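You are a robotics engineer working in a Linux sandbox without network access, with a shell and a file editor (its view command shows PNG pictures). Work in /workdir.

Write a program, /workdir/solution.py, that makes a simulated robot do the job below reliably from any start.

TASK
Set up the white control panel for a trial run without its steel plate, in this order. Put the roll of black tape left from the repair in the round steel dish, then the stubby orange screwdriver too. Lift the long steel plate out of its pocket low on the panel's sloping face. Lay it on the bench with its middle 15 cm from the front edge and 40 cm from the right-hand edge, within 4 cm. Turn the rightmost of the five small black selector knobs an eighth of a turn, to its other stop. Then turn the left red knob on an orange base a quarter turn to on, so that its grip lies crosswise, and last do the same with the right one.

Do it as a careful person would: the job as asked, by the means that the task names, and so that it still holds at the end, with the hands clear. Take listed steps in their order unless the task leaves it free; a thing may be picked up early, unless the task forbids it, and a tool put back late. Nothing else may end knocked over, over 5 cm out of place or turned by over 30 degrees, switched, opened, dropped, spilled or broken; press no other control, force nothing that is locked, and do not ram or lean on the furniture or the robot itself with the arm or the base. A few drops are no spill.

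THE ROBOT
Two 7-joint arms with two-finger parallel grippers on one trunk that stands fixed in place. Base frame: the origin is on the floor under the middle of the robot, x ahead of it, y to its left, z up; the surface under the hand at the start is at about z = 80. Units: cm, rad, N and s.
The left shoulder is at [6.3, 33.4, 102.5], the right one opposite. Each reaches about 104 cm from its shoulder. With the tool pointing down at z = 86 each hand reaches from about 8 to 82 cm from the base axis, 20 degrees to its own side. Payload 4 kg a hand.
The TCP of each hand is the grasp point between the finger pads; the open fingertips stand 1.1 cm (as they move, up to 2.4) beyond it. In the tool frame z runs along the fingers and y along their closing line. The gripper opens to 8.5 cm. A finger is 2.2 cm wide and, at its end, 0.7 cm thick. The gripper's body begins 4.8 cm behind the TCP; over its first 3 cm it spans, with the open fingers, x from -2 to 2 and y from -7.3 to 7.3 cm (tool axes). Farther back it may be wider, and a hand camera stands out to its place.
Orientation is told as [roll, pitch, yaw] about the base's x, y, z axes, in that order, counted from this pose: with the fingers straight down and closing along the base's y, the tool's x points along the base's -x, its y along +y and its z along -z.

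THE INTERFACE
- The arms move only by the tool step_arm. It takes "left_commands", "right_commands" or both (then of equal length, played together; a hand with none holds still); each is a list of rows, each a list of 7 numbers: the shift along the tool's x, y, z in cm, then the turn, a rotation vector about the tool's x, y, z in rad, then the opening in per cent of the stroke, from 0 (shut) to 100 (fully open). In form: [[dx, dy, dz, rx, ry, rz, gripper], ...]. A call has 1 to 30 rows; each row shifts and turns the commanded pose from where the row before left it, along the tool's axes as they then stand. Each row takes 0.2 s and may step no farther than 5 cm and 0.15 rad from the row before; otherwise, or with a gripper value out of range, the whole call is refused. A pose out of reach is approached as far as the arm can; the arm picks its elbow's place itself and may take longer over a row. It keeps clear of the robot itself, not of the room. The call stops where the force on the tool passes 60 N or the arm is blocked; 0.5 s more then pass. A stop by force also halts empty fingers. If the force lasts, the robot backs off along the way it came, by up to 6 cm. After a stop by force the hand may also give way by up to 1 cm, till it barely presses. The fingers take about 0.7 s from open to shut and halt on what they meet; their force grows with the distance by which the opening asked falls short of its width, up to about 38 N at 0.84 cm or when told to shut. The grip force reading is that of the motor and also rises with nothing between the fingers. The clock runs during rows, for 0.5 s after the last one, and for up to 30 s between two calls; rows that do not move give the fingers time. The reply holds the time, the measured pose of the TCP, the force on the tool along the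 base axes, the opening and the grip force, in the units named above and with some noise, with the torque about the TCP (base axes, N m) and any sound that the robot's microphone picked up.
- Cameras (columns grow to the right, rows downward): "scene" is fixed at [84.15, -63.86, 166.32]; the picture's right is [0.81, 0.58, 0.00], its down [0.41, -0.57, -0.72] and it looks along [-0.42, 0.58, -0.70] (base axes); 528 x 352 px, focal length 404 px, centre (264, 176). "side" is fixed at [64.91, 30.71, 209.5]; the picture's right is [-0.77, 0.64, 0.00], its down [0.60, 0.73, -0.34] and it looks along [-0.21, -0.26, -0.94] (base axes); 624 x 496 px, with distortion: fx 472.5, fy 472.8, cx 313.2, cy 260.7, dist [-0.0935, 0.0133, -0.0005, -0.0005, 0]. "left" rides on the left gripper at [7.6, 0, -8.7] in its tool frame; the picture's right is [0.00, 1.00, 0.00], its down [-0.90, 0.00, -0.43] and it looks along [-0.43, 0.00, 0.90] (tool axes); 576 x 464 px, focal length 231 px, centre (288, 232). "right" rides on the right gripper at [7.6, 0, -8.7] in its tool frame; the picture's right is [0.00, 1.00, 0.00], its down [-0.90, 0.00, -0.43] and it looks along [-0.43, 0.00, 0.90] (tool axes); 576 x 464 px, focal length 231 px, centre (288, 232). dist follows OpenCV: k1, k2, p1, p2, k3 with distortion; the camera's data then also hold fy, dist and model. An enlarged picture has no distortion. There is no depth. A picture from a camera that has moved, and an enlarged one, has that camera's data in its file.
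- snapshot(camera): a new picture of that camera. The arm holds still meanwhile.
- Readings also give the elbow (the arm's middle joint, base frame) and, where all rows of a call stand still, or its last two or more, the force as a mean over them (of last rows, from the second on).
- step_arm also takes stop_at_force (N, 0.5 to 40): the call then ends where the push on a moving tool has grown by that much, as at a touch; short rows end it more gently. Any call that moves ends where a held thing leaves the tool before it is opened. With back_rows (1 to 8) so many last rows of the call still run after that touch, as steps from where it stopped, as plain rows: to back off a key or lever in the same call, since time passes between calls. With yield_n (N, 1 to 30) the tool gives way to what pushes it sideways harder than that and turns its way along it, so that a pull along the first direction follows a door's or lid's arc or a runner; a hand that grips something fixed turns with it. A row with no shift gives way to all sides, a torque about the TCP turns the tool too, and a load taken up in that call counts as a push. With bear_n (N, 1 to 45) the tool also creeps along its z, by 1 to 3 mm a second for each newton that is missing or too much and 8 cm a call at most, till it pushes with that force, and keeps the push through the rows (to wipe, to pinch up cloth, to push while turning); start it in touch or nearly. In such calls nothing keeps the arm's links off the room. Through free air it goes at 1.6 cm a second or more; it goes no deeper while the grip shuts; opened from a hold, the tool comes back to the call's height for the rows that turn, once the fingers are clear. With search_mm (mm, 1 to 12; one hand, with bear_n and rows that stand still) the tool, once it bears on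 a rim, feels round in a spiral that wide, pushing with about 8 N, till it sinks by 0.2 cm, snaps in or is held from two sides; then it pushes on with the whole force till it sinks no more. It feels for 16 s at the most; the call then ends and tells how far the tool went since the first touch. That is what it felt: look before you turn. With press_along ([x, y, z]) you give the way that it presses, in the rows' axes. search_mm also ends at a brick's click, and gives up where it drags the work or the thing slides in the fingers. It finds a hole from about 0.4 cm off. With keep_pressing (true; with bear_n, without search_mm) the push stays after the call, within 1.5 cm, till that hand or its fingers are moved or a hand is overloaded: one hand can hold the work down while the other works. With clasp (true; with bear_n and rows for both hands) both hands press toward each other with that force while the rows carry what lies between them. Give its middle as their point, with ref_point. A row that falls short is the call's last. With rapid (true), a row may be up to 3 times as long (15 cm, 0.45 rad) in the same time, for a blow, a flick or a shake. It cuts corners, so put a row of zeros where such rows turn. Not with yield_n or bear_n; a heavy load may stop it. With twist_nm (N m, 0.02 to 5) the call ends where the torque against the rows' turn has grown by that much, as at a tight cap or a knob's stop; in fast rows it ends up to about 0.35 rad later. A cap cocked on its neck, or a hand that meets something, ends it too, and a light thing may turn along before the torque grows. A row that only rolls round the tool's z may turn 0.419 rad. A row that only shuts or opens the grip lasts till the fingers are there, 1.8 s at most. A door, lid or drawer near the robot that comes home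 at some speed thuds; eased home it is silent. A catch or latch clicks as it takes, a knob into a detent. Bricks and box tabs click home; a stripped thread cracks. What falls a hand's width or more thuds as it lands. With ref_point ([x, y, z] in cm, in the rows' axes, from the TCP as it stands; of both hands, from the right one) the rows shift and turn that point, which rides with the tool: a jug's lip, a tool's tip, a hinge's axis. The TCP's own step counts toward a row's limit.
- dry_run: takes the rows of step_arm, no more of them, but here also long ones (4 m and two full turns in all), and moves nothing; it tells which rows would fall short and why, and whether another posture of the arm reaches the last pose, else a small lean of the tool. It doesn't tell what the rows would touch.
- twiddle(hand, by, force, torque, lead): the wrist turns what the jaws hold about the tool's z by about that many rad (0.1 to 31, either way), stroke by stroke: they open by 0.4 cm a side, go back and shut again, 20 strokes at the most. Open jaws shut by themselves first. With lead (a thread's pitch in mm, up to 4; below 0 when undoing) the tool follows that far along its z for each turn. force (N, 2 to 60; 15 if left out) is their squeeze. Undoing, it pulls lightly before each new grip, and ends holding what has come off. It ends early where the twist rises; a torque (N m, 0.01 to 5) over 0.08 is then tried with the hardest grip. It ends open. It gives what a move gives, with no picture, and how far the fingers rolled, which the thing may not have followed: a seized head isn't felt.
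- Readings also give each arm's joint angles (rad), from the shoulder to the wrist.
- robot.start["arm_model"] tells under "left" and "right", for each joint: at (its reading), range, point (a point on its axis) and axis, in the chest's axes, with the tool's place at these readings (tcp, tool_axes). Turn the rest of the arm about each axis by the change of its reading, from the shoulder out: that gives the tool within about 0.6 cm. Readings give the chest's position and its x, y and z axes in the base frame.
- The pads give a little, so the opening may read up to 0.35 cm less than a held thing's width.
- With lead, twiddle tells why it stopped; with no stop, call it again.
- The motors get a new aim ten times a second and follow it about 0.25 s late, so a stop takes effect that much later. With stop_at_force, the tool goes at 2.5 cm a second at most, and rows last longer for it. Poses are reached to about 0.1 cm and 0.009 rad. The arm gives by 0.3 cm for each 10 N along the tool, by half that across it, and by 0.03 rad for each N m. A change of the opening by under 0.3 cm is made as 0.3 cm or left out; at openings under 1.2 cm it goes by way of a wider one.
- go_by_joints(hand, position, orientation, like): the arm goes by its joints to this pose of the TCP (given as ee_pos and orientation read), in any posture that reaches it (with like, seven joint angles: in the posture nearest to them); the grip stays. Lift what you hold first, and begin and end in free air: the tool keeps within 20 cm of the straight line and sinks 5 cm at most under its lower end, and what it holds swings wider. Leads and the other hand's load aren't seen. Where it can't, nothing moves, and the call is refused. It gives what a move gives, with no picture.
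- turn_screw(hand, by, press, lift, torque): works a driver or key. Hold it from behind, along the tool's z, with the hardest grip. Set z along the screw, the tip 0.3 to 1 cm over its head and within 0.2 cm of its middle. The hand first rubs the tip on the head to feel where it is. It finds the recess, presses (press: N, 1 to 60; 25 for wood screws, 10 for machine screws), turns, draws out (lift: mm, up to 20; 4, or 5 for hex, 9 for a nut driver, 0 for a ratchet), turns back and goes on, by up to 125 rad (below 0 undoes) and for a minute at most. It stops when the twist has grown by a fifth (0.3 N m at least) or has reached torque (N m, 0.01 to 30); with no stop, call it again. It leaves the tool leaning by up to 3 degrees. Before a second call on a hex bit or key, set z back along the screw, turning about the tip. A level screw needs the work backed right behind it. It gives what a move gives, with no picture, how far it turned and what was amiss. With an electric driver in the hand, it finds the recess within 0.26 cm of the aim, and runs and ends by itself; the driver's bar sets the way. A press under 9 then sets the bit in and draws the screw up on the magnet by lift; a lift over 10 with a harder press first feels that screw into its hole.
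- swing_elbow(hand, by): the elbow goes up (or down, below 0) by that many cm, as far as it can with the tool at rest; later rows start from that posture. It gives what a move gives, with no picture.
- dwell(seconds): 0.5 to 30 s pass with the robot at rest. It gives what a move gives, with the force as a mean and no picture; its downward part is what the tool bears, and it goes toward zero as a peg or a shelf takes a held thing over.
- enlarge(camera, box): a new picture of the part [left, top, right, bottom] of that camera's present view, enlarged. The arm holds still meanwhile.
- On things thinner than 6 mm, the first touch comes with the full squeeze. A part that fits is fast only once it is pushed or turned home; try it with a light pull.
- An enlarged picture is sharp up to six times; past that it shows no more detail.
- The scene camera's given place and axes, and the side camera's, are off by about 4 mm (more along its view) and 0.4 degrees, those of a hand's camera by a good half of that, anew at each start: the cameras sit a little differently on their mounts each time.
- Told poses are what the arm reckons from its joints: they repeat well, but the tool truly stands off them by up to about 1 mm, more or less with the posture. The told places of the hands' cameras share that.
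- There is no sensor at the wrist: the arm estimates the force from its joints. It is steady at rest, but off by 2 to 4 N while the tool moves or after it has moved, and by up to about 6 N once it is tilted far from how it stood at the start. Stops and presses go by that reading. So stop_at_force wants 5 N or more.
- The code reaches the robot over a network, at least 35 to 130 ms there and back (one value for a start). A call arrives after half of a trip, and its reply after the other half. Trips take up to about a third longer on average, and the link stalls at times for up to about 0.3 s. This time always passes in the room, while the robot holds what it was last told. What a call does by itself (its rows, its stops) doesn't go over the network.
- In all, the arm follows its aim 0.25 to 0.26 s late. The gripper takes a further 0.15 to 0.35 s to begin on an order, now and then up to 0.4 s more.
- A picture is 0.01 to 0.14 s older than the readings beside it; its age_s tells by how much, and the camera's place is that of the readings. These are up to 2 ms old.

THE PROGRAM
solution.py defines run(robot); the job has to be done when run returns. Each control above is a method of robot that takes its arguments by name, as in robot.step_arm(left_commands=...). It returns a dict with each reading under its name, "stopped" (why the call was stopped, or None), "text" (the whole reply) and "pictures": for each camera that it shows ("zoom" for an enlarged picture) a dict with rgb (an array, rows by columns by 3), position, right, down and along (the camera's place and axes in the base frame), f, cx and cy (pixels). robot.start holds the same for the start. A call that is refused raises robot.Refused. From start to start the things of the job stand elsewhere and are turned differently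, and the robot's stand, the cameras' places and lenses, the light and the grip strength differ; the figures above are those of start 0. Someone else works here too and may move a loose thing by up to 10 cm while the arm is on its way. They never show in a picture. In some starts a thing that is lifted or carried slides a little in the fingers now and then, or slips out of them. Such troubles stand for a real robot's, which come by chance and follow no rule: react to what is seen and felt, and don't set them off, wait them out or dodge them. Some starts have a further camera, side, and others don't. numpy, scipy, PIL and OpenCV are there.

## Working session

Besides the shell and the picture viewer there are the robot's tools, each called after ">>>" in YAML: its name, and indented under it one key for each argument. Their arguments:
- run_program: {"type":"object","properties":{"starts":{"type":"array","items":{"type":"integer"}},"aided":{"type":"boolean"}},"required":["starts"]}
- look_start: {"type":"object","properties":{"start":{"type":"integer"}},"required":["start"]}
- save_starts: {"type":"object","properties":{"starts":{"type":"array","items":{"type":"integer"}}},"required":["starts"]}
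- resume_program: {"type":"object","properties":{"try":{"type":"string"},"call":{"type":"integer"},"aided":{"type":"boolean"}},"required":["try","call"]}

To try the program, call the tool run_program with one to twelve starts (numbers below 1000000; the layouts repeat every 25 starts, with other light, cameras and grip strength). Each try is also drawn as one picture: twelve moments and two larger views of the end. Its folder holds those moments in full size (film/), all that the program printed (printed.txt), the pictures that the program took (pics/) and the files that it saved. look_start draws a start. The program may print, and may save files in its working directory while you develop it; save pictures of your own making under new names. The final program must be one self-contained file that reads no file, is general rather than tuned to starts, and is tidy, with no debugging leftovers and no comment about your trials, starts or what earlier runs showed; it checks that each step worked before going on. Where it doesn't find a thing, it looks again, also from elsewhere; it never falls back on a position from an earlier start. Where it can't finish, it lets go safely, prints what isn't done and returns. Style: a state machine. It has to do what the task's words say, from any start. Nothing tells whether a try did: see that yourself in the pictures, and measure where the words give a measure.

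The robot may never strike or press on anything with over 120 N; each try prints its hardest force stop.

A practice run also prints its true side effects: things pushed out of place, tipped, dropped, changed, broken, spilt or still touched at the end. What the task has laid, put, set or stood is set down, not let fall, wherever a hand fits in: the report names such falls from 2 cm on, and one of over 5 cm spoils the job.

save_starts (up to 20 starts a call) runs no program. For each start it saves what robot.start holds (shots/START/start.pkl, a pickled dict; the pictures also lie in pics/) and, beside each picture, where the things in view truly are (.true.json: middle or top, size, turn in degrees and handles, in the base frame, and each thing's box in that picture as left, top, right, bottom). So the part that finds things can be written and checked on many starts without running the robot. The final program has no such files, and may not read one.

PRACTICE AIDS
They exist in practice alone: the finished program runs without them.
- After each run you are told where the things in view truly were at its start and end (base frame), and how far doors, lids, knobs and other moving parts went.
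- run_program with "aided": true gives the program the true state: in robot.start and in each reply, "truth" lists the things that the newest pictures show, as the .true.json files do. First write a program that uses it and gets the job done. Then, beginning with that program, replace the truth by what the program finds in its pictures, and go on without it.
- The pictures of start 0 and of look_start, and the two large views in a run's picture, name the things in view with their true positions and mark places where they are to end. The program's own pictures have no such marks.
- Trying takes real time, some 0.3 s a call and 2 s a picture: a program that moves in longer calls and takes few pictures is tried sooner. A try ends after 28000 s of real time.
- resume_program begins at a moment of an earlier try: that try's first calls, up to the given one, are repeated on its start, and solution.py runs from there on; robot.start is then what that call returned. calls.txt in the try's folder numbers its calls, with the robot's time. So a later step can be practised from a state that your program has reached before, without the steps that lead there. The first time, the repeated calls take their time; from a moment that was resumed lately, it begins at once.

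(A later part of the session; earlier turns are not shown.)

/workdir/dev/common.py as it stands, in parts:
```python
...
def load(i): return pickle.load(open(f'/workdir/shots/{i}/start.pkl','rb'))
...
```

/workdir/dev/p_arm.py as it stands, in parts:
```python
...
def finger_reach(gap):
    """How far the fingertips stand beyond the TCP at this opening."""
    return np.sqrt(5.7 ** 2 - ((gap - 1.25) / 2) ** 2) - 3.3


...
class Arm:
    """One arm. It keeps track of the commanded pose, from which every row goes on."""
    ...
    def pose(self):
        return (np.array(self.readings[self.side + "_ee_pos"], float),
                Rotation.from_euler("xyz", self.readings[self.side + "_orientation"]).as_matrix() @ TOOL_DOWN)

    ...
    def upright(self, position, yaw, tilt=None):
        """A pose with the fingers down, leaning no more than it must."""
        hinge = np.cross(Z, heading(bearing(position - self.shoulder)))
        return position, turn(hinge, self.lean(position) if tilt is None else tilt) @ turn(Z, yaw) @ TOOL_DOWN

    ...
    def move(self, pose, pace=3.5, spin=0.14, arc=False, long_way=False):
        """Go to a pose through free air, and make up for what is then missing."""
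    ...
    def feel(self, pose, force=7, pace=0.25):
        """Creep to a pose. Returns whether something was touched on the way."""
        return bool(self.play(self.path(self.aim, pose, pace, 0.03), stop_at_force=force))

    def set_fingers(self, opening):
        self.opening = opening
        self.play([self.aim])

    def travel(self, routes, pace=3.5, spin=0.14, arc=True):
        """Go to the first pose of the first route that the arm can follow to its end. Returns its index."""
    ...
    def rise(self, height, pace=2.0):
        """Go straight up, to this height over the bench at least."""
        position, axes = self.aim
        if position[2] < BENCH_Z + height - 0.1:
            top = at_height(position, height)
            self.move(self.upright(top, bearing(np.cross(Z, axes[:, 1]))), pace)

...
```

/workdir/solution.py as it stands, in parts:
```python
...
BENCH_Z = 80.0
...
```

```bash
cd /workdir && cat dev/p_vision.py
```

```text
# ---------------------------------------------------------------- geometry

def turn(axis, angle):
    return Rotation.from_rotvec(np.asarray(axis, float) * angle).as_matrix()


def unit(vector):
    return vector / max(np.linalg.norm(vector), 1e-9)


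def heading(angle):
    return np.array([np.cos(angle), np.sin(angle), 0.0])


def bearing(vector):
    return np.arctan2(vector[1], vector[0])


def wrap(angle, period=2 * np.pi):
    return (angle + period / 2) % period - period / 2


def at_height(point, height):
    """The point moved to this height above the bench."""
    return np.array([point[0], point[1], BENCH_Z + height])


def apart(a, b):
    """Horizontal distance."""
    return float(np.hypot(a[0] - b[0], a[1] - b[1]))


def patch(centre, axis_a, axis_b, span_a, span_b, pitch=0.3):
    """Points that fill a rectangle, given by its spans along two axes."""
    a, b = (np.linspace(low, high, int(np.ceil((high - low) / pitch)) + 1) for low, high in (span_a, span_b))
    return (centre + a[:, None, None] * axis_a + b[None, :, None] * axis_b).reshape(-1, 3)


# ------------------------------------------------------------------ vision

def blur(image, sigma):
    return cv2.GaussianBlur(image, (0, 0), sigma)


def correlate(image, kernel):
    return cv2.filter2D(image, -1, kernel.astype(np.float32), borderType=cv2.BORDER_CONSTANT)


def sample(image, pixels):
    """The image's values at these (column, row) places."""
    flat = np.asarray(pixels, np.float32).reshape(-1, 2)
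    count, width = len(flat), 1024
    grid = np.pad(flat, ((0, -count % width), (0, 0))).reshape(-1, width, 2)
    values = cv2.remap(image, grid, None, cv2.INTER_LINEAR, borderMode=cv2.BORDER_REPLICATE)
    return values.reshape(-1, *image.shape[2:])[:count].reshape(np.shape(pixels)[:-1] + image.shape[2:])


def ramp(values, low, high):
    return np.clip((values - low) / (high - low), 0, 1).astype(np.float32)


class View:
    """A hand camera's picture, white-balanced, with the part that the gripper leaves free."""

    def __init__(self, picture, gap, mount=(0,) * 6):
        self.told = (np.array(picture["position"], float), Rotation.from_matrix(
            np.column_stack([picture["right"], picture["down"], picture["along"]])).as_matrix())
        self.remount(mount)
        self.focal = picture["f"]
        self.centre = np.array([picture["cx"], picture["cy"]]) - 0.5
        rgb = np.asarray(picture["rgb"], np.float32)
        rows, columns = np.indices(rgb.shape[:2])
        across, down = (columns - self.centre[0]) / self.focal, (rows - self.centre[1]) / self.focal
        between = (np.abs(across) < 0.037 * gap - 0.03) & (down < 0.6) & (gap > 8)
        beside = (np.abs(across) > 0.2 + 0.035 * gap) & (down < 0.2)
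        self.free = ((down < 0.06) | between | beside).astype(np.float32)
        self.free[[0, -1]] = self.free[:, [0, -1]] = 0
        pixels = rgb[self.free > 0][::7]
        level = pixels.sum(axis=1)
        low, high = np.percentile(level, [65, 90])
        self.rgb = rgb / np.maximum(np.median(pixels[(level >= low) & (level <= high)], axis=0), 1)
        self.gray = self.rgb.mean(axis=2)

    def remount(self, mount):
        """Correct the camera's told place by a shift and a turn in its own axes."""
        position, axes = self.told
        self.position, self.axes = position + axes @ mount[:3], axes @ turn(mount[3:], 1)

    def project(self, points):
        local = (np.asarray(points) - self.position) @ self.axes
        return self.centre + self.focal * local[..., :2] / np.maximum(local[..., 2:], 1e-2)

    def ray(self, pixel):
        return unit(self.axes @ np.append((np.asarray(pixel) - self.centre) / self.focal, 1.0))

    def hit(self, pixel, origin, normal):
        ray = self.ray(pixel)
        return self.position + ray * ((origin - self.position) @ normal) / (ray @ normal)

    def sees(self, points):
        return sample(self.free, self.project(points)) > 0.99

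    def orange(self):
        """From 0 to 1, how orange each pixel is."""
        red, green, blue = np.moveaxis(blur(self.rgb, 0.6) + 0.03, 2, 0)
        return (ramp((red - blue) / red, 0.3, 0.5) * ramp(green / red, 0.25, 0.36)
                * ramp((red - green) / red, 0.14, 0.26) * ramp(red, 0.18, 0.32))

    def red(self):
        """From 0 to 1, how red each pixel is."""
        red, green, blue = np.moveaxis(blur(self.rgb, 0.6) + 0.02, 2, 0)
        return ramp(1 - green / red, 0.56, 0.7) * ramp(1 - blue / red, 0.35, 0.5)


class Map:
    """A view laid out true to scale on a plane: columns along its first axis, rows along its second."""

    def __init__(self, view, centre, reach, pitch, axes=(X, Y)):
        self.centre, self.pitch, self.axes = np.asarray(centre, float), pitch, np.array(axes)
        self.middle = int(reach / pitch)
        steps = np.arange(-self.middle, self.middle + 1) * pitch
        self.offsets = np.stack(np.meshgrid(steps, steps), axis=-1)
        self.points = self.centre + self.offsets @ self.axes
        self.pixels = view.project(self.points)
        self.free = (sample(view.free, self.pixels) > 0.99).astype(np.float32)
        self.gray = self.draw(view.gray)

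    def draw(self, image):
        return sample(image, self.pixels)

    def cells(self, points):
        return (np.asarray(points) - self.centre) @ self.axes.T / self.pitch + self.middle

    def stencil(self, reach):
        """Offsets along both axes of the cells of a kernel."""
        half = int(np.ceil(reach / self.pitch))
        return np.meshgrid(*[np.arange(-half, half + 1) * self.pitch] * 2)

    def mean(self, image, kernel):
        """The mean under the kernel, of what is in sight, at every cell."""
        return correlate(image * self.free, kernel) / np.maximum(correlate(self.free, kernel), 1e-3)

    def seen(self, kernel):
        return correlate(self.free, kernel) / kernel.sum()

    def box_mean(self, image, span_a, span_b):
        """At every cell, the mean over the rectangle at these offsets, and how much of it is in sight."""
        (a0, a1), (b0, b1) = (np.round(np.array(span) / self.pitch + 0.499).astype(int) for span in (span_a, span_b))
        size = (max(a1 - a0, 1), max(b1 - b0, 1))
        shift = np.float32([[1, 0, -a0], [0, 1, -b0]])
        total, seen = (cv2.warpAffine(cv2.blur(layer, size, anchor=(0, 0), borderType=cv2.BORDER_CONSTANT),
                                      shift, image.shape[::-1]) for layer in (image * self.free, self.free))
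        return total / np.maximum(seen, 1e-3), seen

    def edges(self):
        """Edge directions as doubled angles, of a length near 1 wherever an edge is plain."""
        smooth = blur(np.log(self.gray + 0.15), 0.9)
        dx, dy = (cv2.Sobel(smooth, cv2.CV_32F, *order, scale=1 / 8) for order in ((1, 0), (0, 1)))
        weight = cv2.erode(self.free, np.ones((5, 5))) / (dx * dx + dy * dy + 0.035 ** 2)
        return (dx * dx - dy * dy) * weight, 2 * dx * dy * weight

    def peak(self, score):
        """The best place of a score, to a fraction of a cell, and the score there."""
        row, column = np.unravel_index(np.argmax(score), score.shape)
        rows, columns = slice(max(row - 2, 0), row + 3), slice(max(column - 2, 0), column + 3)
        best = float(score[row, column])
        weight = np.maximum(score[rows, columns] - best + 0.12 * abs(best) + 1e-6, 0)
        return np.tensordot(weight, self.points[rows, columns], 2) / weight.sum(), best


class Bench:
    """The bench's front right corner and the directions of its edges."""

    def __init__(self, corner, yaw):
        self.corner, self.yaw = corner, yaw
        self.back, self.left = heading(yaw), heading(yaw + np.pi / 2)

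    def point(self, from_front, from_right):
        return self.corner + from_front * self.back + from_right * self.left

    def holds(self, points, margin=0.0):
        """Whether points lie over the work area, at least this far in from the edges."""
        back, left = (points - self.corner) @ self.back, (points - self.corner) @ self.left
        return (back > margin) & (back < 46) & (left > margin) & (left < 88)


def find_bench(view):
    """The corner where a bright top steps down to darker things, in front and on the right."""
    def corner_at(yaw, centre, reach, pitch):
        plan = Map(view, centre, reach, pitch, (heading(yaw), heading(yaw + np.pi / 2)))
        edges = []
        for order, length in ((1, 48), (-1, 30)):
            inside, seen_in = plan.box_mean(plan.gray, *((0, 2), (-1, 1))[::order])
            outside, seen_out = plan.box_mean(plan.gray, *((-2, 0), (-1, 1))[::order])
            step = np.sqrt(np.maximum(inside - outside, 0)) * ramp(inside, 0.45, 0.65) * (seen_in * seen_out > 0.9)
            edge, seen = plan.box_mean(step, *((-pitch / 2, pitch / 2), (0, length))[::order])
            edges.append(edge * (seen > 0.35))
        top = plan.box_mean(plan.gray, (0, 24), (0, 40))[0]
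        before = plan.box_mean(plan.gray, (-14, 0), (0, 48))[0]
        beside = plan.box_mean(plan.gray, (0, 30), (-14, 0))[0]
        score = edges[0] * edges[1] * ramp(top - before, 0.15, 0.45) * ramp(top - beside, 0.05, 0.35)
        return (*plan.peak(score * plan.free), yaw)

    start = at_height(view.position + 10 * X - 5 * Y, 0)
    corner, _, yaw = max((corner_at(a, start, 70, 1.0) for a in np.radians(np.arange(-24, 25, 3))),
                         key=lambda found: found[1])
    corner, score, yaw = max((corner_at(yaw + a, corner, 52, 0.4) for a in np.radians(np.arange(-2, 2.1, 0.5))),
                             key=lambda found: found[1])
    return Bench(corner, yaw) if score > 0.1 else None


class Sighting:
    """Where a thing lies; yaw is the direction of its length."""

    def __init__(self, place, score, yaw=0.0):
        self.place, self.score, self.yaw = place, score, yaw


def find_tape(view, bench, near, reach):
    """A thin pale ring, the core, inside an evenly black one."""
    plan = Map(view, at_height(near, TAPE_HEIGHT), reach + 4, 0.12 + reach / 600)
    a, b = plan.stencil(3.2)
    radius = np.hypot(a, b)
    core = (radius > TAPE_CORE[0]) & (radius < TAPE_CORE[1])
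    black = (radius > TAPE_CORE[1] + 0.3) & (radius < TAPE_RADIUS - 0.25)
    contrasts = []
    for sector in range(6):
        part = np.abs(wrap(np.arctan2(b, a) - sector * np.pi / 3)) < np.pi / 6
        pale, dark = plan.mean(plan.gray, core & part), plan.mean(plan.gray, black & part)
        contrasts.append((pale - dark) / (pale + dark + 0.05) * ramp(-dark, -0.6, -0.45))
    score = (np.min(contrasts, axis=0) + np.mean(contrasts, axis=0)) / 2
    place, best = plan.peak(score * (plan.seen(black) > 0.85) * bench.holds(plan.points, -1))
    return Sighting(at_height(place, 0), best) if best > 0.14 else None


def find_dish(view, bench, near, reach):
    """A circle of the rim's size at the rim's height."""
    plan = Map(view, at_height(near, DISH_HEIGHT), reach + 9, 0.14 + reach / 600)
    a, b = plan.stencil(8)
    rim = np.exp(-((np.hypot(a, b) - DISH_RADIUS + 0.05) / 0.15) ** 2)
    doubled = 2 * np.arctan2(b, a)
    cosine, sine = plan.edges()
    fit = (correlate(cosine, rim * np.cos(doubled)) + correlate(sine, rim * np.sin(doubled))) / rim.sum()
    seen = plan.seen(rim)
    place, best = plan.peak(fit / np.maximum(seen, 0.6) * (seen > 0.35) * bench.holds(plan.points, 1))
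    return Sighting(at_height(place, 0), best) if best > 0.33 else None


def find_driver(view, bench, near, reach):
    """A handle with an orange collar and butt and black rubber between them, and its shaft."""
    orange = view.orange()
    black = ramp(-view.rgb.max(axis=2), -0.55, -0.35) * (1 - view.red())
    plain = ramp(view.gray, 0.35, 0.6) * (1 - orange)
    shaft = ramp(cv2.morphologyEx(view.gray, cv2.MORPH_BLACKHAT, np.ones((13, 13))), 0.03, 0.3)
    stations = np.arange(-2.9, 2.45, 0.25)
    radii = np.interp(stations, *DRIVER_PROFILE.T)
    rubber = (stations > DRIVER_RUBBER[0]) & (stations < DRIVER_RUBBER[1])

    def fit(poses):
        """How well the picture matches the screwdriver at each (x, y, yaw)."""
        grip = np.column_stack([poses[:, :2], np.full(len(poses), BENCH_Z + DRIVER_AXIS_HEIGHT)])
        axis = np.column_stack([np.cos(poses[:, 2]), np.sin(poses[:, 2]), np.zeros(len(poses))])
        side = np.cross(axis, view.position - grip)
        side /= np.linalg.norm(side, axis=1, keepdims=True)
        facing = np.cross(side, axis)

        def read(image, along, spokes, roll):
            outward = (np.cos(roll)[:, None] * facing[:, None] + np.sin(roll)[:, None] * side[:, None])
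            points = ((grip[:, None] + along[:, None] * axis[:, None])[:, :, None]
                      + spokes[:, None, None] * outward[:, None])
            return sample(image * view.free, view.project(points)).mean(axis=(1, 2))

        face, flanks = np.radians([-55, -25, 0, 25, 55]), np.radians([-90, 90])
        collar, butt = stations < DRIVER_RUBBER[0], stations > DRIVER_RUBBER[1]
        steel = np.linspace(DRIVER_TIP + 0.2, -4.0, 8)
        body = np.sqrt(read(black, stations[rubber], radii[rubber], face)
                       * (0.75 * read(orange, stations[collar], radii[collar], face)
                          + 0.25 * read(orange, stations[butt], radii[butt], face)))
        return body * (0.6 + 0.15 * read(plain, stations, radii + 0.4, flanks)
                       + 0.25 * read(shaft, steel, 0 * steel, face[:1]))

    plan = Map(view, at_height(near, 2.5), reach + 3, 0.25)
    spots = blur(plan.draw(orange) * plan.free, 2.5) * bench.holds(plan.points, -1)
    steps = np.arange(-3.2, 3.3, 0.8)
    grid = np.array(list(itertools.product(steps, steps, np.radians(np.arange(0, 360, 20)))))
    best = None
    for _ in range(3):
        spot, strength = plan.peak(spots)
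        if strength < 0.15:
            break
        spots = spots * (np.linalg.norm(plan.points - spot, axis=-1) > 3)
        poses = grid + [spot[0], spot[1], 0]
        scores = fit(poses)
        butt_first = np.cos(poses[:, 2] - poses[np.argmax(scores), 2]) > 0
        for half in (butt_first, ~butt_first):
            pose = poses[np.argmax(scores * half)]
            result = minimize(lambda p: -fit(p[None])[0], pose, method="Nelder-Mead", options=dict(
                initial_simplex=np.vstack([pose, pose + np.diag([0.4, 0.4, 0.15])]), xatol=0.01, fatol=1e-3))
            if best is None or -result.fun > best.score:
                best = Sighting(at_height(result.x, 0), -result.fun, wrap(result.x[2]))
    return best if best is not None and best.score > 0.4 else None


def outline_fit(plan, width):
    """At every cell, how plainly the plate's outline shows there, lying along the map's first axis."""
    along, half, line = plan.edges()[0], PLATE_LENGTH / 2, max(plan.pitch, 0.12)
    fits = []
    for sign in (-1, 1):
        side, seen = plan.box_mean(-along, (-half, half), sign * width / 2 + np.array([-line, line]))
        fits.append(np.maximum(side, 0) * (seen > 0.6))
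    ends = sum(np.maximum(plan.box_mean(along, sign * half + np.array([-line, line]),
                                        (-0.4 * width, 0.4 * width))[0], 0) for sign in (-1, 1))
    return np.sqrt(fits[0] * fits[1]) * (0.6 + 0.2 * ends)


def find_plate(view, bench, near, reach, height=PLATE_THICKNESS, width=PLATE_WIDTH):
    """The outline of the plate's upper face on the bench."""
    def best_at(yaw, centre, reach, pitch):
        plan = Map(view, at_height(centre, height), reach + 10, pitch, (heading(yaw), heading(yaw + np.pi / 2)))
        place, score = plan.peak(outline_fit(plan, width) * bench.holds(plan.points, 1))
        return Sighting(at_height(place, 0), score, yaw)

    def score(sighting):
        return sighting.score

    rough = max((best_at(a, near, reach, 0.3) for a in np.radians(np.arange(0, 180, 4))), key=score)
    fine = max((best_at(rough.yaw + a, rough.place, 2, 0.12) for a in np.radians(np.arange(-3, 3.1, 1))), key=score)
    return fine if fine.score > 0.45 else None


class Panel:
    """The panel's sloping face; its axes are up the slope, to the left and out of the face."""

    def __init__(self, origin, yaw):
        self.origin, self.yaw = origin, yaw
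        self.axes = turn(Z, yaw) @ turn(Y, -PANEL_SLOPE)
        self.up, self.left, self.out = self.axes.T

    def point(self, spot, height):
        return self.origin + self.axes @ (*spot, height)

    def tool(self, roll):
        """The tool square to the face, rolled clockwise from where it closes crosswise with its camera below."""
        return self.axes @ TOOL_DOWN @ turn(Z, roll)

    def map(self, view, centre, reach, pitch, angle=0.0):
        """A map parallel to the face, whose first axis is turned clockwise by this angle from up the slope."""
        return Map(view, centre, reach, pitch, (self.axes @ turn(Z, -angle)).T[:2])


def find_panel(view, yaw):
    """A first fix of the panel from its two red knobs in orange collars, side by side."""
    red = cv2.morphologyEx((view.red() * view.free > 0.5).astype(np.uint8), cv2.MORPH_CLOSE, np.ones((3, 3)))
    orange, knobs = view.orange(), []
    for contour in cv2.findContours(red, cv2.RETR_EXTERNAL, cv2.CHAIN_APPROX_NONE)[0]:
        hull = cv2.convexHull(contour)
        moments = cv2.moments(hull)
        if moments["m00"] < 150:
            continue
        inner = cv2.fillConvexPoly(np.zeros_like(red), hull, 1)
        collar = cv2.dilate(inner, np.ones((7, 7))) > inner
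        if orange[collar].mean() > 0.25:
            knobs.append((np.array([moments["m10"], moments["m01"]]) / moments["m00"], hull[:, 0]))
    level, spacing = Panel(np.zeros(3), yaw), LEFT_ISOLATOR[1] - RIGHT_ISOLATOR[1]
    fixes = []
    for pair in itertools.permutations(knobs, 2):
        rays = np.column_stack([view.ray(pair[0][0]), -view.ray(pair[1][0])])
        depths = np.linalg.lstsq(rays, spacing * level.left, rcond=None)[0]
        if depths.min() < 10:
            continue
        middle = view.position + rays @ (depths * [0.5, -0.5])
        misfit = np.linalg.norm(rays @ depths - spacing * level.left)
        for pixel, hull in pair:
            spokes = [view.hit(p, middle, level.out) - view.hit(pixel, middle, level.out) for p in hull]
            misfit += abs(np.median(np.linalg.norm(spokes, axis=1)) - CUP_RADIUS)
        fixes.append((misfit, middle - CUP_HEIGHT * level.out))
    misfit, origin = min(fixes, key=lambda fix: fix[0], default=(np.inf, None))
    return Panel(origin, yaw) if misfit < 1.5 else None


def find_isolator(view, panel, spot):
    """A red knob's middle, from the rim of its cup, and the direction of its grip (up to a half turn)."""
    plan = panel.map(view, panel.point(spot, CUP_HEIGHT), 5.5, 0.06)
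    red = plan.draw(view.red())
    radius = np.hypot(*plan.stencil(CUP_RADIUS + 0.6))
    score = plan.mean(red, radius < CUP_RADIUS) - plan.mean(red, (radius > CUP_RADIUS) & (radius < CUP_RADIUS + 0.5))
    middle, best = plan.peak(score * (np.linalg.norm(plan.offsets, axis=-1) < 2))
    if best < 0.4:
        return None
    angles = np.linspace(0, 2 * np.pi, 72, endpoint=False)
    spokes, radii = np.column_stack([np.cos(angles), np.sin(angles)]), np.linspace(-0.5, 0.5, 41) + CUP_RADIUS
    cells = plan.cells(middle + radii[None, :, None] * (spokes @ plan.axes)[:, None])
    fall = -np.diff(sample(blur(red, 1.2), cells), axis=1)
    weight = np.maximum(fall, 0) ** 2 + 1e-9
    reach = weight @ (radii[1:] + radii[:-1]) / 2 / weight.sum(axis=1)
    good = (sample(plan.free, cells).min(axis=1) > 0.99) & (np.maximum(fall, 0).sum(axis=1) > 0.4)
    if good.sum() < 45:
        return None
    circle = least_squares(lambda c: (spokes @ c[:2] + c[2] - reach)[good], [0, 0, CUP_RADIUS],
                           loss="cauchy", f_scale=0.04).x
    middle = middle + circle[:2] @ plan.axes
    grip = panel.map(view, middle + (BAR_HEIGHT - CUP_HEIGHT) * panel.out, 2.0, 0.05)
    shade = blur(grip.draw(view.rgb[..., 0] + view.rgb[..., 1]), 1.5)
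    dy, dx = np.gradient(shade)
    normal = np.sum((dx + 1j * dy) ** 2 * (np.linalg.norm(grip.offsets, axis=-1) < 1.4) * grip.free)
    return Sighting(middle, best, wrap(np.pi / 4 - np.angle(normal) / 2, np.pi) + np.pi / 4)


def find_selector(view, panel, spot):
    """A selector's middle and direction, from the white pointer on its black grip."""
    def best_at(angle):
        plan = panel.map(view, panel.point(spot, SELECTOR_HEIGHT), 2.6, 0.04, angle)
        shade = np.log(plan.gray + 0.1)

        def mean(span_a, span_b):
            return plan.box_mean(shade, span_a, span_b)[0]

        pointer, seen = plan.box_mean(shade, POINTER, (-0.08, 0.08))
        flanks = np.maximum(mean(POINTER, (0.2, 0.36)), mean(POINTER, (-0.36, -0.2)))
        tail = mean((-0.6, POINTER[0] - 0.05), (-0.12, 0.12))
        score = np.sqrt(np.maximum(pointer - flanks, 0) * np.maximum(pointer - tail, 0))
        return Sighting(*plan.peak(score * (seen > 0.99) * (np.linalg.norm(plan.offsets, axis=-1) < 0.9)), angle)

    def score(sighting):
        return sighting.score

    rough = max(map(best_at, np.radians(np.arange(-18, 64, 9))), key=score)
    fine = max(map(best_at, rough.yaw + np.radians(np.arange(-6, 6.1, 1.5))), key=score)
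    return fine if fine.score > 0.45 else None


def find_pocketed_plate(view, panel):
    """The outline of the plate's edge, where it stands out of its pocket."""
    plan = panel.map(view, panel.point(POCKET, PLATE_PROUD), 11.5, 0.08, np.pi / 2)
    near = (np.abs(plan.offsets) < (1.0, 1.0)).all(axis=-1)
    place, best = plan.peak(outline_fit(plan, PLATE_THICKNESS) * near)
    return Sighting(place, best) if best > 0.3 else None


def panel_marks(view, panel):
    """The knobs that this view shows, each as its place on the panel and its pixel."""
    wanted = ([(find_isolator, spot, CUP_HEIGHT) for spot in (LEFT_ISOLATOR, RIGHT_ISOLATOR)]
              + [(find_selector, spot, SELECTOR_HEIGHT) for spot in SELECTORS[:3]])
    found = [(spot, height, finder(view, panel, spot)) for finder, spot, height in wanted]
    return [(view, spot, height, view.project(seen.place)) for spot, height, seen in found if seen]


def fit_panel(panel, yaw, marks):
    """Fit the panel's place and the camera's seat on the hand to the marks of all views.

    Returns the panel, the camera's correction and the typical miss in cm.
    """
    def misses(guess):
        face, errors = Panel(guess[:3], guess[3]), []
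        for view, spot, height, pixel in marks:
            view.remount(guess[4:])
            point = face.point(spot, height)
            errors.append(face.axes.T[:2] @ (view.hit(pixel, point, face.out) - point))
        return np.ravel(errors)

    spreads = np.array([0.02] + [0.2] * 3 + [0.004] * 3)
    start = np.array([*panel.origin, yaw, 0, 0, 0, 0, 0, 0])
    best = least_squares(lambda guess: np.append(misses(guess) / 0.05, (guess - start)[3:] / spreads),
                         start, loss="soft_l1", f_scale=2.0, x_scale=np.append([0.2] * 3, spreads)).x
    return Panel(best[:3], best[3]), best[4:], float(np.percentile(np.abs(misses(best)), 75))
```

```bash
cd /workdir && ls runs/006_start0 runs/006_start0/pics runs/006_start0/film && cat runs/006_start0/printed.txt && head -100 runs/006_start0/calls.txt | cut -c1-220
```

```text
runs/006_start0:
calls.txt
film
film.png
pics
printed.txt
solution.py

runs/006_start0/film:
00_0s.png
01_16s.png
02_39s.png
03_64s.png
04_86s.png
05_108s.png
06_121s.png
07_147s.png
08_182s.png
09_218s.png
10_259s.png
11_304s.png

runs/006_start0/pics:
000_left.json
000_left.png
000_right.json
000_right.png
000_scene.json
000_scene.png
000_side.json
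000_side.png
001_right.json
001_right.png
002_left.json
002_left.png
010_right.json
010_right.png
013_right.json
013_right.png
022_right.json
022_right.png
033_right.json
033_right.png
043_right.json
043_right.png
053_right.json
053_right.png
056_right.json
056_right.png
060_right.json
060_right.png
069_right.json
069_right.png
074_right.json
074_right.png
078_right.json
078_right.png
082_right.json
082_right.png
095_right.json
095_right.png
098_right.json
098_right.png
101_right.json
101_right.png
110_right.json
110_right.png
114_right.json
114_right.png
123_right.json
123_right.png
129_right.json
129_right.png
132_right.json
132_right.png
135_right.json
135_right.png
139_right.json
139_right.png
142_right.json
142_right.png
162_right.json
162_right.png
171_zoom.json
171_zoom.png
182_zoom.json
182_zoom.png
185_zoom.json
185_zoom.png
195_zoom.json
195_zoom.png
198_zoom.json
198_zoom.png
208_zoom.json
208_zoom.png
   0.0 s  survey
   0.0 s  pick tape
  26.9 s  stow tape
   room [0.8, np.float64(0.78), 0.8, np.float64(0.75)]
   set down at 1.3
  41.5 s  check tape
  52.8 s  pick screwdriver
          setback: the right arm fell short of its pose
  57.3 s  check screwdriver
  67.6 s  pick screwdriver
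          setback: the right arm fell short of its pose
  73.7 s  check screwdriver
  83.2 s  pick screwdriver
  94.9 s  stow screwdriver
   room [0.8, 0.8, 0.8, 0.8]
   room [0.8, 0.8, 0.8, 0.8]
   room [0.8, 0.8, 0.8, 0.8]
   set down at -0.13
 133.4 s  check screwdriver
 141.0 s  pick screwdriver
 153.3 s  stow screwdriver
   room [0.8, 0.8, 0.8, 0.8]
   room [0.8, 0.8, 0.8, 0.8]
   set down at 3.14
 180.6 s  check screwdriver
 182.3 s  find panel
   panel 15 [ 70.73 -18.3   98.8 ] 0.0014 [ 3.580e-02 -2.152e-01 -9.100e-02  1.000e-03  1.900e-03  2.000e-04] 0.032
 205.2 s  lift plate
   face at 0.24
 220.1 s  lay plate
   plate down at 0.0
 237.3 s  check plate
   plate [29.92 -4.07 80.  ] 0.66 0.35
 239.1 s  turn selector
   knob [ 0.12 -0.03 -0.  ] 0.0 1.47
   gap 0.85 [-1.9, -2.2, -1.2]
   heard click [-1.8, -4.4, -0.5] [-0.11, 0.36, 0.75]
   knob [-0.04 -0.12  0.  ] 45.0 1.33
 267.3 s  turn left knob
   knob [ 0.06 -0.01 -0.4 ] -0.3 0.82
   gap 1.4 [-1.8, -3.2, -0.4]
   heard click [-4.2, -4.8, 0.2] [-0.25, -0.1, 0.79]
   knob [-0.15 -0.08 -0.4 ] 91.1 0.69
 283.9 s  turn right knob
   knob [ 0.09 -0.02 -0.4 ] -0.3 0.81
   gap 1.37 [-1.1, -1.1, 0.2]
   heard click [-3.8, -5.4, 0.0] [-0.03, -0.07, 1.08]
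   knob [-0.14 -0.06 -0.4 ] 90.8 0.69
 301.2 s  review
The job is done.
1 0.1 s snapshot
2 0.3 s snapshot
3 5.6 s dry_run
4 10.8 s step_arm
5 10.8 s dry_run
6 16.0 s step_arm
7 16.1 s snapshot
8 16.9 s dry_run
9 18.9 s step_arm
10 18.9 s snapshot
11 20.4 s step_arm
12 23.2 s step_arm
13 25.1 s step_arm
14 26.9 s step_arm
15 26.9 s dry_run
16 32.9 s step_arm
17 33.0 s snapshot
18 34.5 s step_arm
19 35.7 s step_arm
20 38.6 s step_arm
21 39.8 s step_arm
22 41.5 s step_arm
23 50.9 s step_arm
24 51.0 s dry_run
25 52.8 s step_arm
26 52.9 s snapshot
27 55.7 s step_arm
28 56.5 s step_arm
29 57.3 s step_arm
30 57.4 s dry_run
31 57.5 s dry_run
32 64.2 s step_arm
33 67.6 s step_arm
34 67.7 s snapshot
35 72.1 s step_arm
36 72.9 s step_arm
37 73.7 s step_arm
38 73.7 s dry_run
39 73.8 s dry_run
40 80.4 s step_arm
41 83.2 s step_arm
42 83.3 s snapshot
43 84.0 s dry_run
44 84.8 s step_arm
45 84.9 s snapshot
46 85.5 s dry_run
47 86.7 s step_arm
48 86.8 s snapshot
49 88.7 s step_arm
50 91.5 s step_arm
51 93.2 s step_arm
52 94.9 s step_arm
53 98.5 s dry_run
54 102.3 s step_arm
55 102.4 s snapshot
56 107.7 s step_arm
57 107.8 s dry_run
58 109.6 s step_arm
59 109.7 s snapshot
60 113.8 s dry_run
61 116.6 s step_arm
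62 116.7 s snapshot
63 120.5 s dry_run
64 123.0 s step_arm
65 123.1 s snapshot
66 124.8 s step_arm
67 126.0 s step_arm
68 126.8 s step_arm
69 130.5 s step_arm
70 131.7 s step_arm
71 133.4 s step_arm
72 138.7 s step_arm
73 138.8 s dry_run
74 140.2 s step_arm
75 141.0 s step_arm
76 141.1 s snapshot
77 142.1 s dry_run
78 142.9 s step_arm
79 142.9 s snapshot
80 143.8 s dry_run
81 145.0 s step_arm
82 145.1 s snapshot
83 147.1 s step_arm
84 149.9 s step_arm
85 151.6 s step_arm
86 153.3 s step_arm
87 160.5 s dry_run
88 163.4 s step_arm
89 163.5 s snapshot
90 171.8 s dry_run
91 173.1 s step_arm
92 173.2 s snapshot
93 175.0 s step_arm
94 176.2 s step_arm
95 177.5 s step_arm
96 178.7 s step_arm
97 180.6 s step_arm
98 180.7 s dry_run
99 182.3 s step_arm
100 182.4 s snapshot
```

View /workdir/runs/006_start0/film.png

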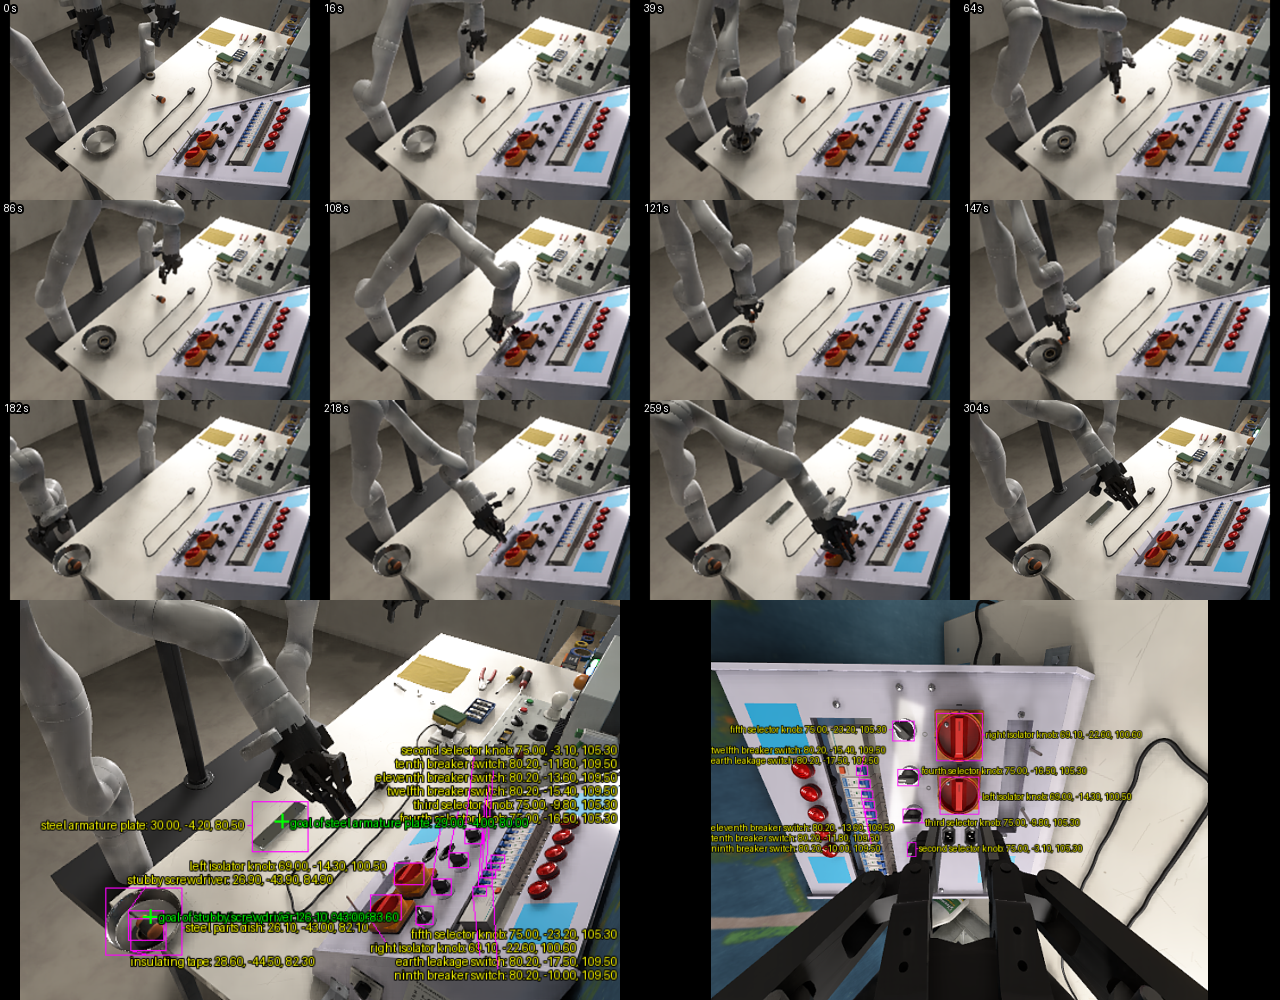

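```bash
cd /workdir && cat dev/tile.py && P=runs/006_start0/pics && python3 dev/tile.py /tmp/m.png 4 330 $P/010_right.png $P/013_right.png $P/022_right.png $P/033_right.png $P/053_right.png $P/056_right.png $P/060_right.png $P/069_right.png $P/074_right.png $P/078_right.png $P/082_right.png $P/095_right.png $P/098_right.png $P/101_right.png $P/110_right.png $P/114_right.png; for n in 022 033 069 074 078 082 095 110 114; do python3 -c "
import json;d=json.load(open('$P/${n}_right.json'));print('$n',[round(v,1) for v in d['position']],[round(v,2) for v in d['along']])"; done
```

```text
import sys, cv2, numpy as np
# tile.py out cols height files...
out,cols,h=sys.argv[1],int(sys.argv[2]),int(sys.argv[3])
ims=[]
for f in sys.argv[4:]:
    im=cv2.imread(f); s=h/im.shape[0]
    im=cv2.resize(im,None,fx=s,fy=s,interpolation=cv2.INTER_CUBIC if s>1 else cv2.INTER_AREA)
    cv2.putText(im,f.split('/')[-1][:-4],(5,18),0,0.55,(0,255,255),1); ims.append(im)
w=max(i.shape[1] for i in ims)
ims=[np.pad(i[:h],((0,max(0,h-i.shape[0])),(0,w-i.shape[1]),(0,0))) for i in ims]
while len(ims)%cols: ims.append(ims[0]*0)
cv2.imwrite(out,np.vstack([np.hstack(ims[i:i+cols]) for i in range(0,len(ims),cols)]))
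022 [31.3, -28.6, 96.7] [-0.45, -0.12, -0.89]
033 [28.2, -31.4, 107.7] [0.21, 0.37, -0.9]
069 [49.8, -9.6, 97.2] [0.41, -0.12, -0.9]
074 [50.3, -10.1, 107.7] [-0.43, -0.0, -0.9]
078 [30.7, -24.2, 97.4] [-0.3, 0.3, -0.9]
082 [28.2, -27.4, 97.7] [0.02, 0.39, -0.92]
095 [29.6, -24.7, 107.7] [-0.22, -0.38, -0.9]
110 [31.5, -37.0, 97.2] [-0.46, 0.0, -0.89]
114 [30.0, -43.3, 97.4] [-0.45, 0.0, -0.9]
```

View /tmp/m.png

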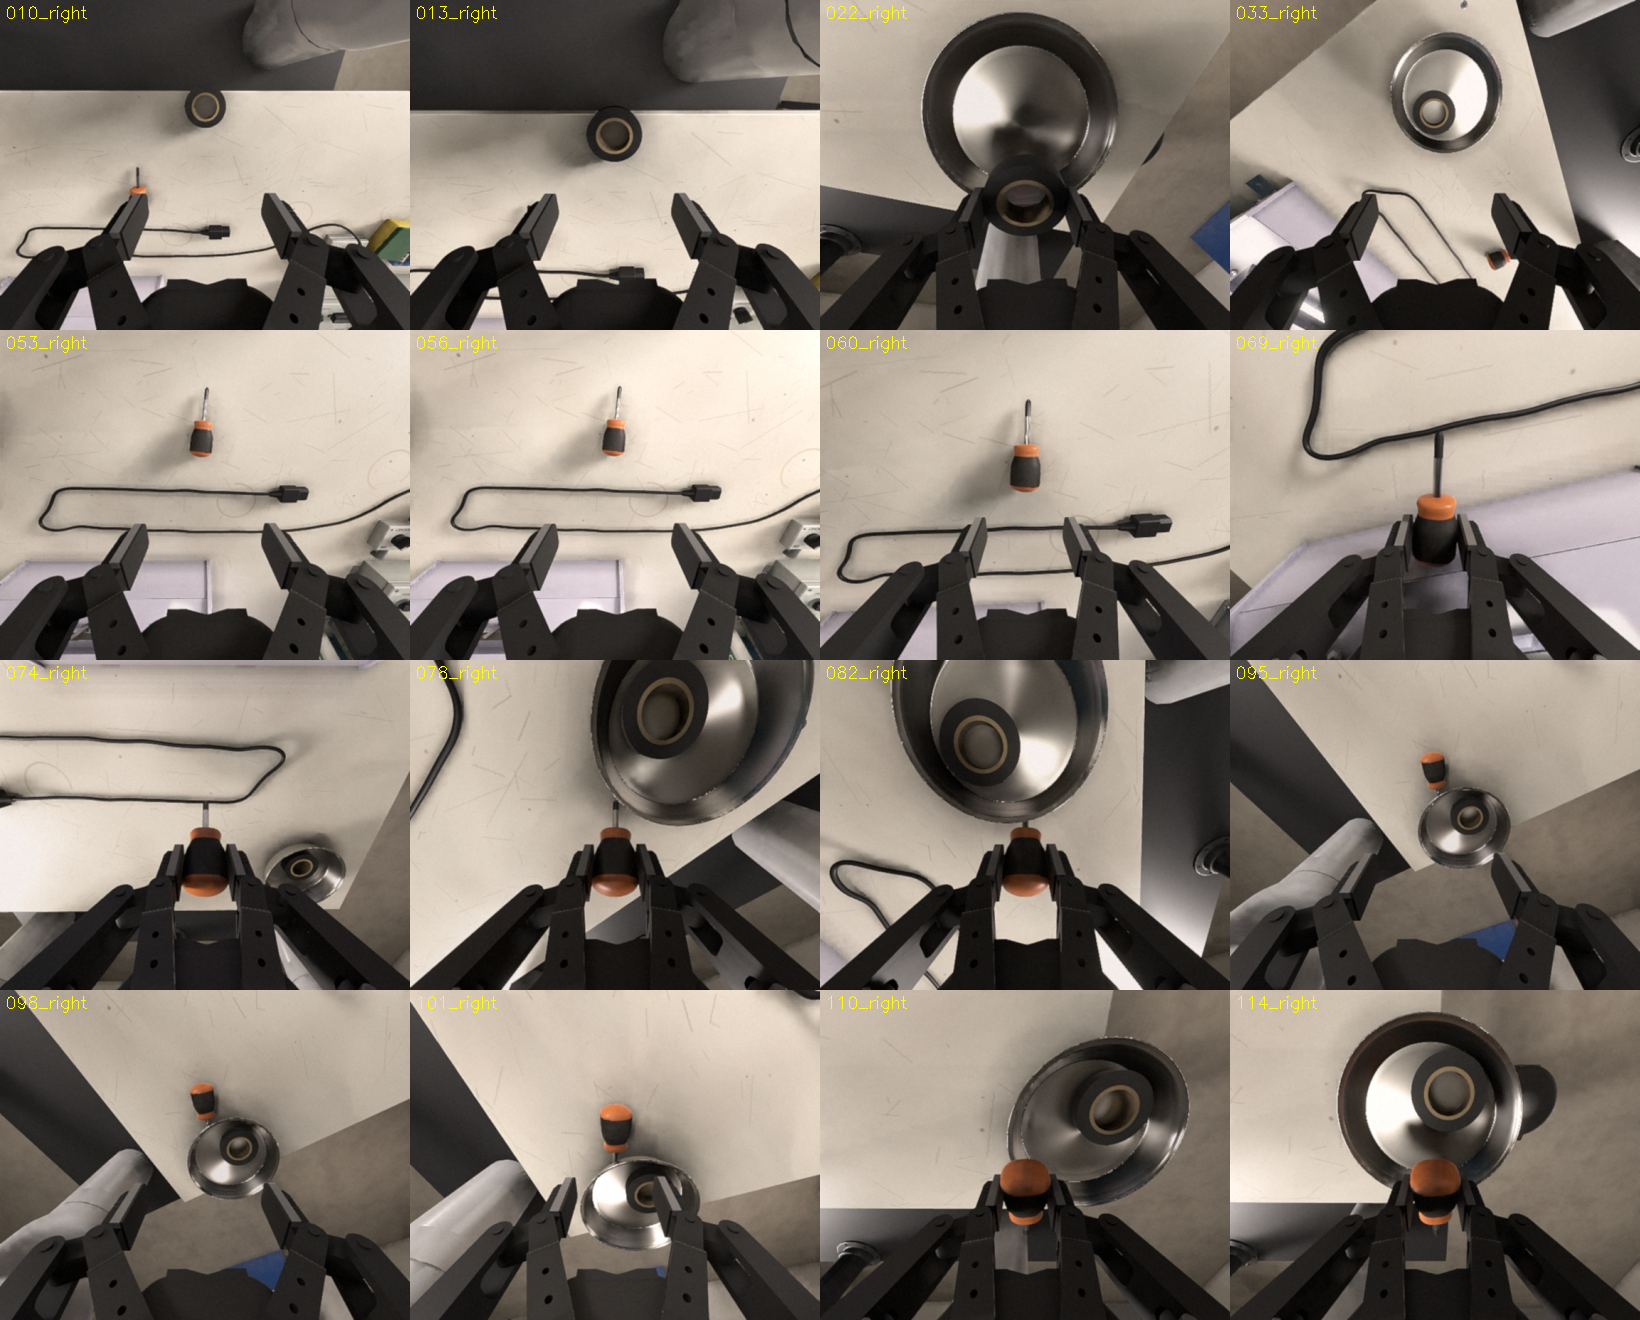

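```bash
cd /workdir && cat dev/build.sh && sed -i 's/bearing(np.cross(Z, axes\[:, 1\]))/bearing(np.cross(axes[:, 1], Z))/' dev/p_arm.py && cat > dev/x_probe.py <<'E'

def run(robot):
    readings = dict(robot.start)
    arm = Arm(robot, "right", readings)
    # start 0: right edge at y=-44
    arm.travel([[arm.upright(np.array([42., -53, 92]), 0.0)]])
    for gap in (3.4, 6.2):
        arm.set_fingers(gap)
        arm.move(arm.upright(np.array([42., -53, 86]), 0.0))
        for depth in (0.3, 0.8, 1.4, 2.0, 2.6, 3.2, 3.6, 4.0, 4.5, 5.2):
            z = BENCH_Z - depth + finger_reach(gap)
            y0 = -44 - gap / 2 - (2.2 if depth < 1.5 else 4.4)
            arm.move(arm.upright(np.array([42., y0, z]), 0.0), 1.5)
            t = arm.feel(arm.upright(np.array([42., -44 - gap / 2, z]), 0.0), force=7, pace=0.25)
            p = arm.pose[0]
            print(gap, arm.gap, depth, t, p.round(2), 'out', round(-44 - p[1] - gap / 2, 2), readings['right_ft_force'])
            arm.move(arm.upright(np.array([42., -44 - gap / 2 - 4.4, z]), 0.0), 1.5)
        arm.move(arm.upright(np.array([42., -53, 86]), 0.0))
    # across the width of the fingers
    gap = 3.4
    arm.set_fingers(gap)
    arm.move(arm.upright(np.array([42., -53, 86]), np.pi / 2))
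    for depth in (0.3, 1.4, 2.6, 3.2, 3.6, 4.0, 4.5, 5.2):
        z = BENCH_Z - depth + finger_reach(gap)
        arm.move(arm.upright(np.array([42., -47, z]), np.pi / 2), 1.5)
        t = arm.feel(arm.upright(np.array([42., -44, z]), np.pi / 2), force=7, pace=0.25)
        p = arm.pose[0]
        print('x', arm.gap, depth, t, p.round(2), 'out', round(-44 - p[1], 2), readings['right_ft_force'])
        arm.move(arm.upright(np.array([42., -47, z]), np.pi / 2), 1.5)
E
sh dev/build.sh dev/x_probe.py; tail -5 solution.py
```

```text
cd /workdir/dev; cat p_head.py p_vision.py p_arm.py p_job.py $@ > ../solution.py; python3 -m py_compile ../solution.py && wc -l ../solution.py
1164 ../solution.py
        return "done"


def run(robot):
    Job(robot).run()
cat: dev/x_probe.py: No such file or directory
```

>>> run_program:
  starts: [0]
  aided: true

```text
start 0: the program ran to its end; ended at 229 s after 153 calls; force stops 0; side effects: none; picture: runs/007_start0/film.png
truly, at the start (base frame, cm): insulating tape middle [16.2, 22.2, 80.9], turned -2.0 degrees; steel parts dish middle [27.5, -29.3, 82.1], turned 139.0 degrees; stubby screwdriver middle [31.3, 9.3, 81.6], turned 174.0 degrees; steel armature plate middle [63.6, -15.1, 92.0], turned -90.0 degrees; bench front strip top [27.0, 12.0, 80.0], turned -90.0 degrees; fifth selector knob middle [75.0, -23.2, 105.3], turned to 0.0 degrees (shut 0.0, open 45.0); left isolator knob middle [69.0, -14.3, 100.6], turned to 0.0 degrees (shut 0.0, open 90.0); right isolator knob middle [69.1, -22.6, 100.6], turned to 0.0 degrees (shut 0.0, open 90.0); first selector knob middle [75.0, 3.6, 105.3], turned to 0.0 degrees (shut 0.0, open 45.0); mains lead middle [46.9, 11.6, 80.5]; second selector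 knob middle [75.0, -3.1, 105.3], turned to 0.0 degrees (shut 0.0, open 45.0); third selector knob middle [75.0, -9.8, 105.3], turned to 0.0 degrees (shut 0.0, open 45.0); mains lead connector middle [42.8, 24.4, 81.0], turned 0.0 degrees; first breaker switch middle [80.2, 4.4, 109.5], turned to -0.0 degrees (shut 0.0, open 76.0); second breaker switch middle [80.2, 2.6, 109.5], turned to -0.0 degrees (shut 0.0, open 76.0); third breaker switch middle [80.2, 0.8, 109.5], turned to -0.0 degrees (shut 0.0, open 76.0)
truly, at the end (base frame, cm): insulating tape middle [29.9, -28.7, 82.3], turned -166.0 degrees; steel parts dish middle [27.5, -29.3, 82.1], turned 140.0 degrees; stubby screwdriver middle [28.2, -29.8, 84.9], turned 179.0 degrees; steel armature plate middle [29.9, -4.3, 80.5], turned -89.0 degrees; bench front strip top [27.0, 12.0, 80.0], turned -90.0 degrees; fifth selector knob middle [75.0, -23.2, 105.3], turned to 45.0 degrees (shut 0.0, open 45.0); left isolator knob middle [69.0, -14.3, 100.5], turned to 90.0 degrees (shut 0.0, open 90.0); right isolator knob middle [69.1, -22.6, 100.6], turned to 90.0 degrees (shut 0.0, open 90.0); fourth selector knob middle [75.0, -16.5, 105.3], turned to 0.0 degrees (shut 0.0, open 45.0); third selector knob middle [75.0, -9.8, 105.3], turned to 0.0 degrees (shut 0.0, open 45.0); earth leakage switch middle [80.2, -17.5, 109.5], turned to -0.0 degrees (shut 0.0, open 76.0); twelfth breaker switch middle [80.2, -15.4, 109.5], turned to -0.0 degrees (shut 0.0, open 76.0); eleventh breaker switch middle [80.2, -13.6, 109.5], turned to -0.0 degrees (shut 0.0, open 76.0); tenth breaker switch middle [80.2, -11.8, 109.5], turned to -0.0 degrees (shut 0.0, open 76.0); second selector knob middle [75.0, -3.1, 105.3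], turned to 0.0 degrees (shut 0.0, open 45.0); ninth breaker switch middle [80.2, -10.0, 109.5], turned to -0.0 degrees (shut 0.0, open 76.0)
truly, parts that move: fifth selector knob turns from 0 (shut) to 45 (open) degrees: 0 at the start, -0.4 to 45 on the way, 45 at the end; left isolator knob turns from 0 (shut) to 90 (open) degrees: 0 at the start, 0 to 90 on the way, 90 at the end; right isolator knob turns from 0 (shut) to 90 (open) degrees: 0 at the start, 0 to 90 on the way, 90 at the end; first selector knob turns from 0 (shut) to 45 (open) degrees: 0 at the start, 0 to 0 on the way, 0 at the end; second selector knob turns from 0 (shut) to 45 (open) degrees: 0 at the start, 0 to 0 on the way, 0 at the end; third selector knob turns from 0 (shut) to 45 (open) degrees: 0 at the start, 0 to 0 on the way, 0 at the end; first breaker switch turns from 0 (shut) to 76 (open) degrees: -0 at the start, -0 to -0 on the way, -0 at the end; second breaker switch turns from 0 (shut) to 76 (open) degrees: -0 at the start, -0 to -0 on the way, -0 at the end
   0.0 s  survey
   0.0 s  pick tape
  25.7 s  stow tape
   room [0.8, np.float64(0.78), 0.8, np.float64(0.75)]
   set down at 1.36
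  40.3 s  check tape
  43.1 s  pick screwdriver
  65.7 s  stow screwdriver
   room [np.float64(0.12), np.float64(0.08), np.float64(0.18), np.float64(0.09)]
   set down at 2.78
  84.5 s  check screwdriver
  85.9 s  pick screwdriver
  98.0 s  stow screwdriver
   room [0.8, 0.8, np.float64(0.77), 0.8]
   set down at 2.47
 111.5 s  check screwdriver
 113.2 s  find panel
   panel 15 [ 70.75 -18.3   98.79] 0.0025 [ 0.0363 -0.2367 -0.1035  0.001   0.0021 -0.0003] 0.03
 140.8 s  lift plate
   face at 0.29
 154.9 s  lay plate
   plate down at -0.06
 171.1 s  check plate
   plate [29.84 -4.1  80.  ] 0.65 0.44
 173.1 s  turn selector
   knob [ 0.16 -0.07 -0.  ] -1.5 1.51
   gap 0.85 [-1.4, -2.9, -0.5]
   heard click [-2.2, -4.4, -0.5] [-0.25, -0.4, 0.67]
   knob [-0.07 -0.07  0.  ] 45.0 1.39
 192.9 s  turn left knob
   knob [ 0.1  0.  -0.4] -0.1 0.84
   gap 1.37 [-2.7, -0.3, -0.3]
   heard click [-2.7, -4.9, -0.7] [-0.21, 0.05, 0.7]
   knob [-0.2  -0.15 -0.4 ] 91.0 0.71
 209.5 s  turn right knob
   knob [ 0.14 -0.01 -0.4 ] -0.4 0.84
   gap 1.4 [-1.7, -3.5, -0.9]
   heard click [-3.9, -5.5, -0.3] [-0.2, -0.23, 0.47]
   knob [-0.18 -0.12 -0.4 ] 91.0 0.7
 227.0 s  review
The job is done.
```

```bash
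cd /workdir && sh dev/build.sh x_probe.py; tail -3 solution.py
```

```text
1193 ../solution.py
        p = arm.pose[0]
        print('x', arm.gap, depth, t, p.round(2), 'out', round(-44 - p[1], 2), readings['right_ft_force'])
        arm.move(arm.upright(np.array([42., -47, z]), np.pi / 2), 1.5)
```

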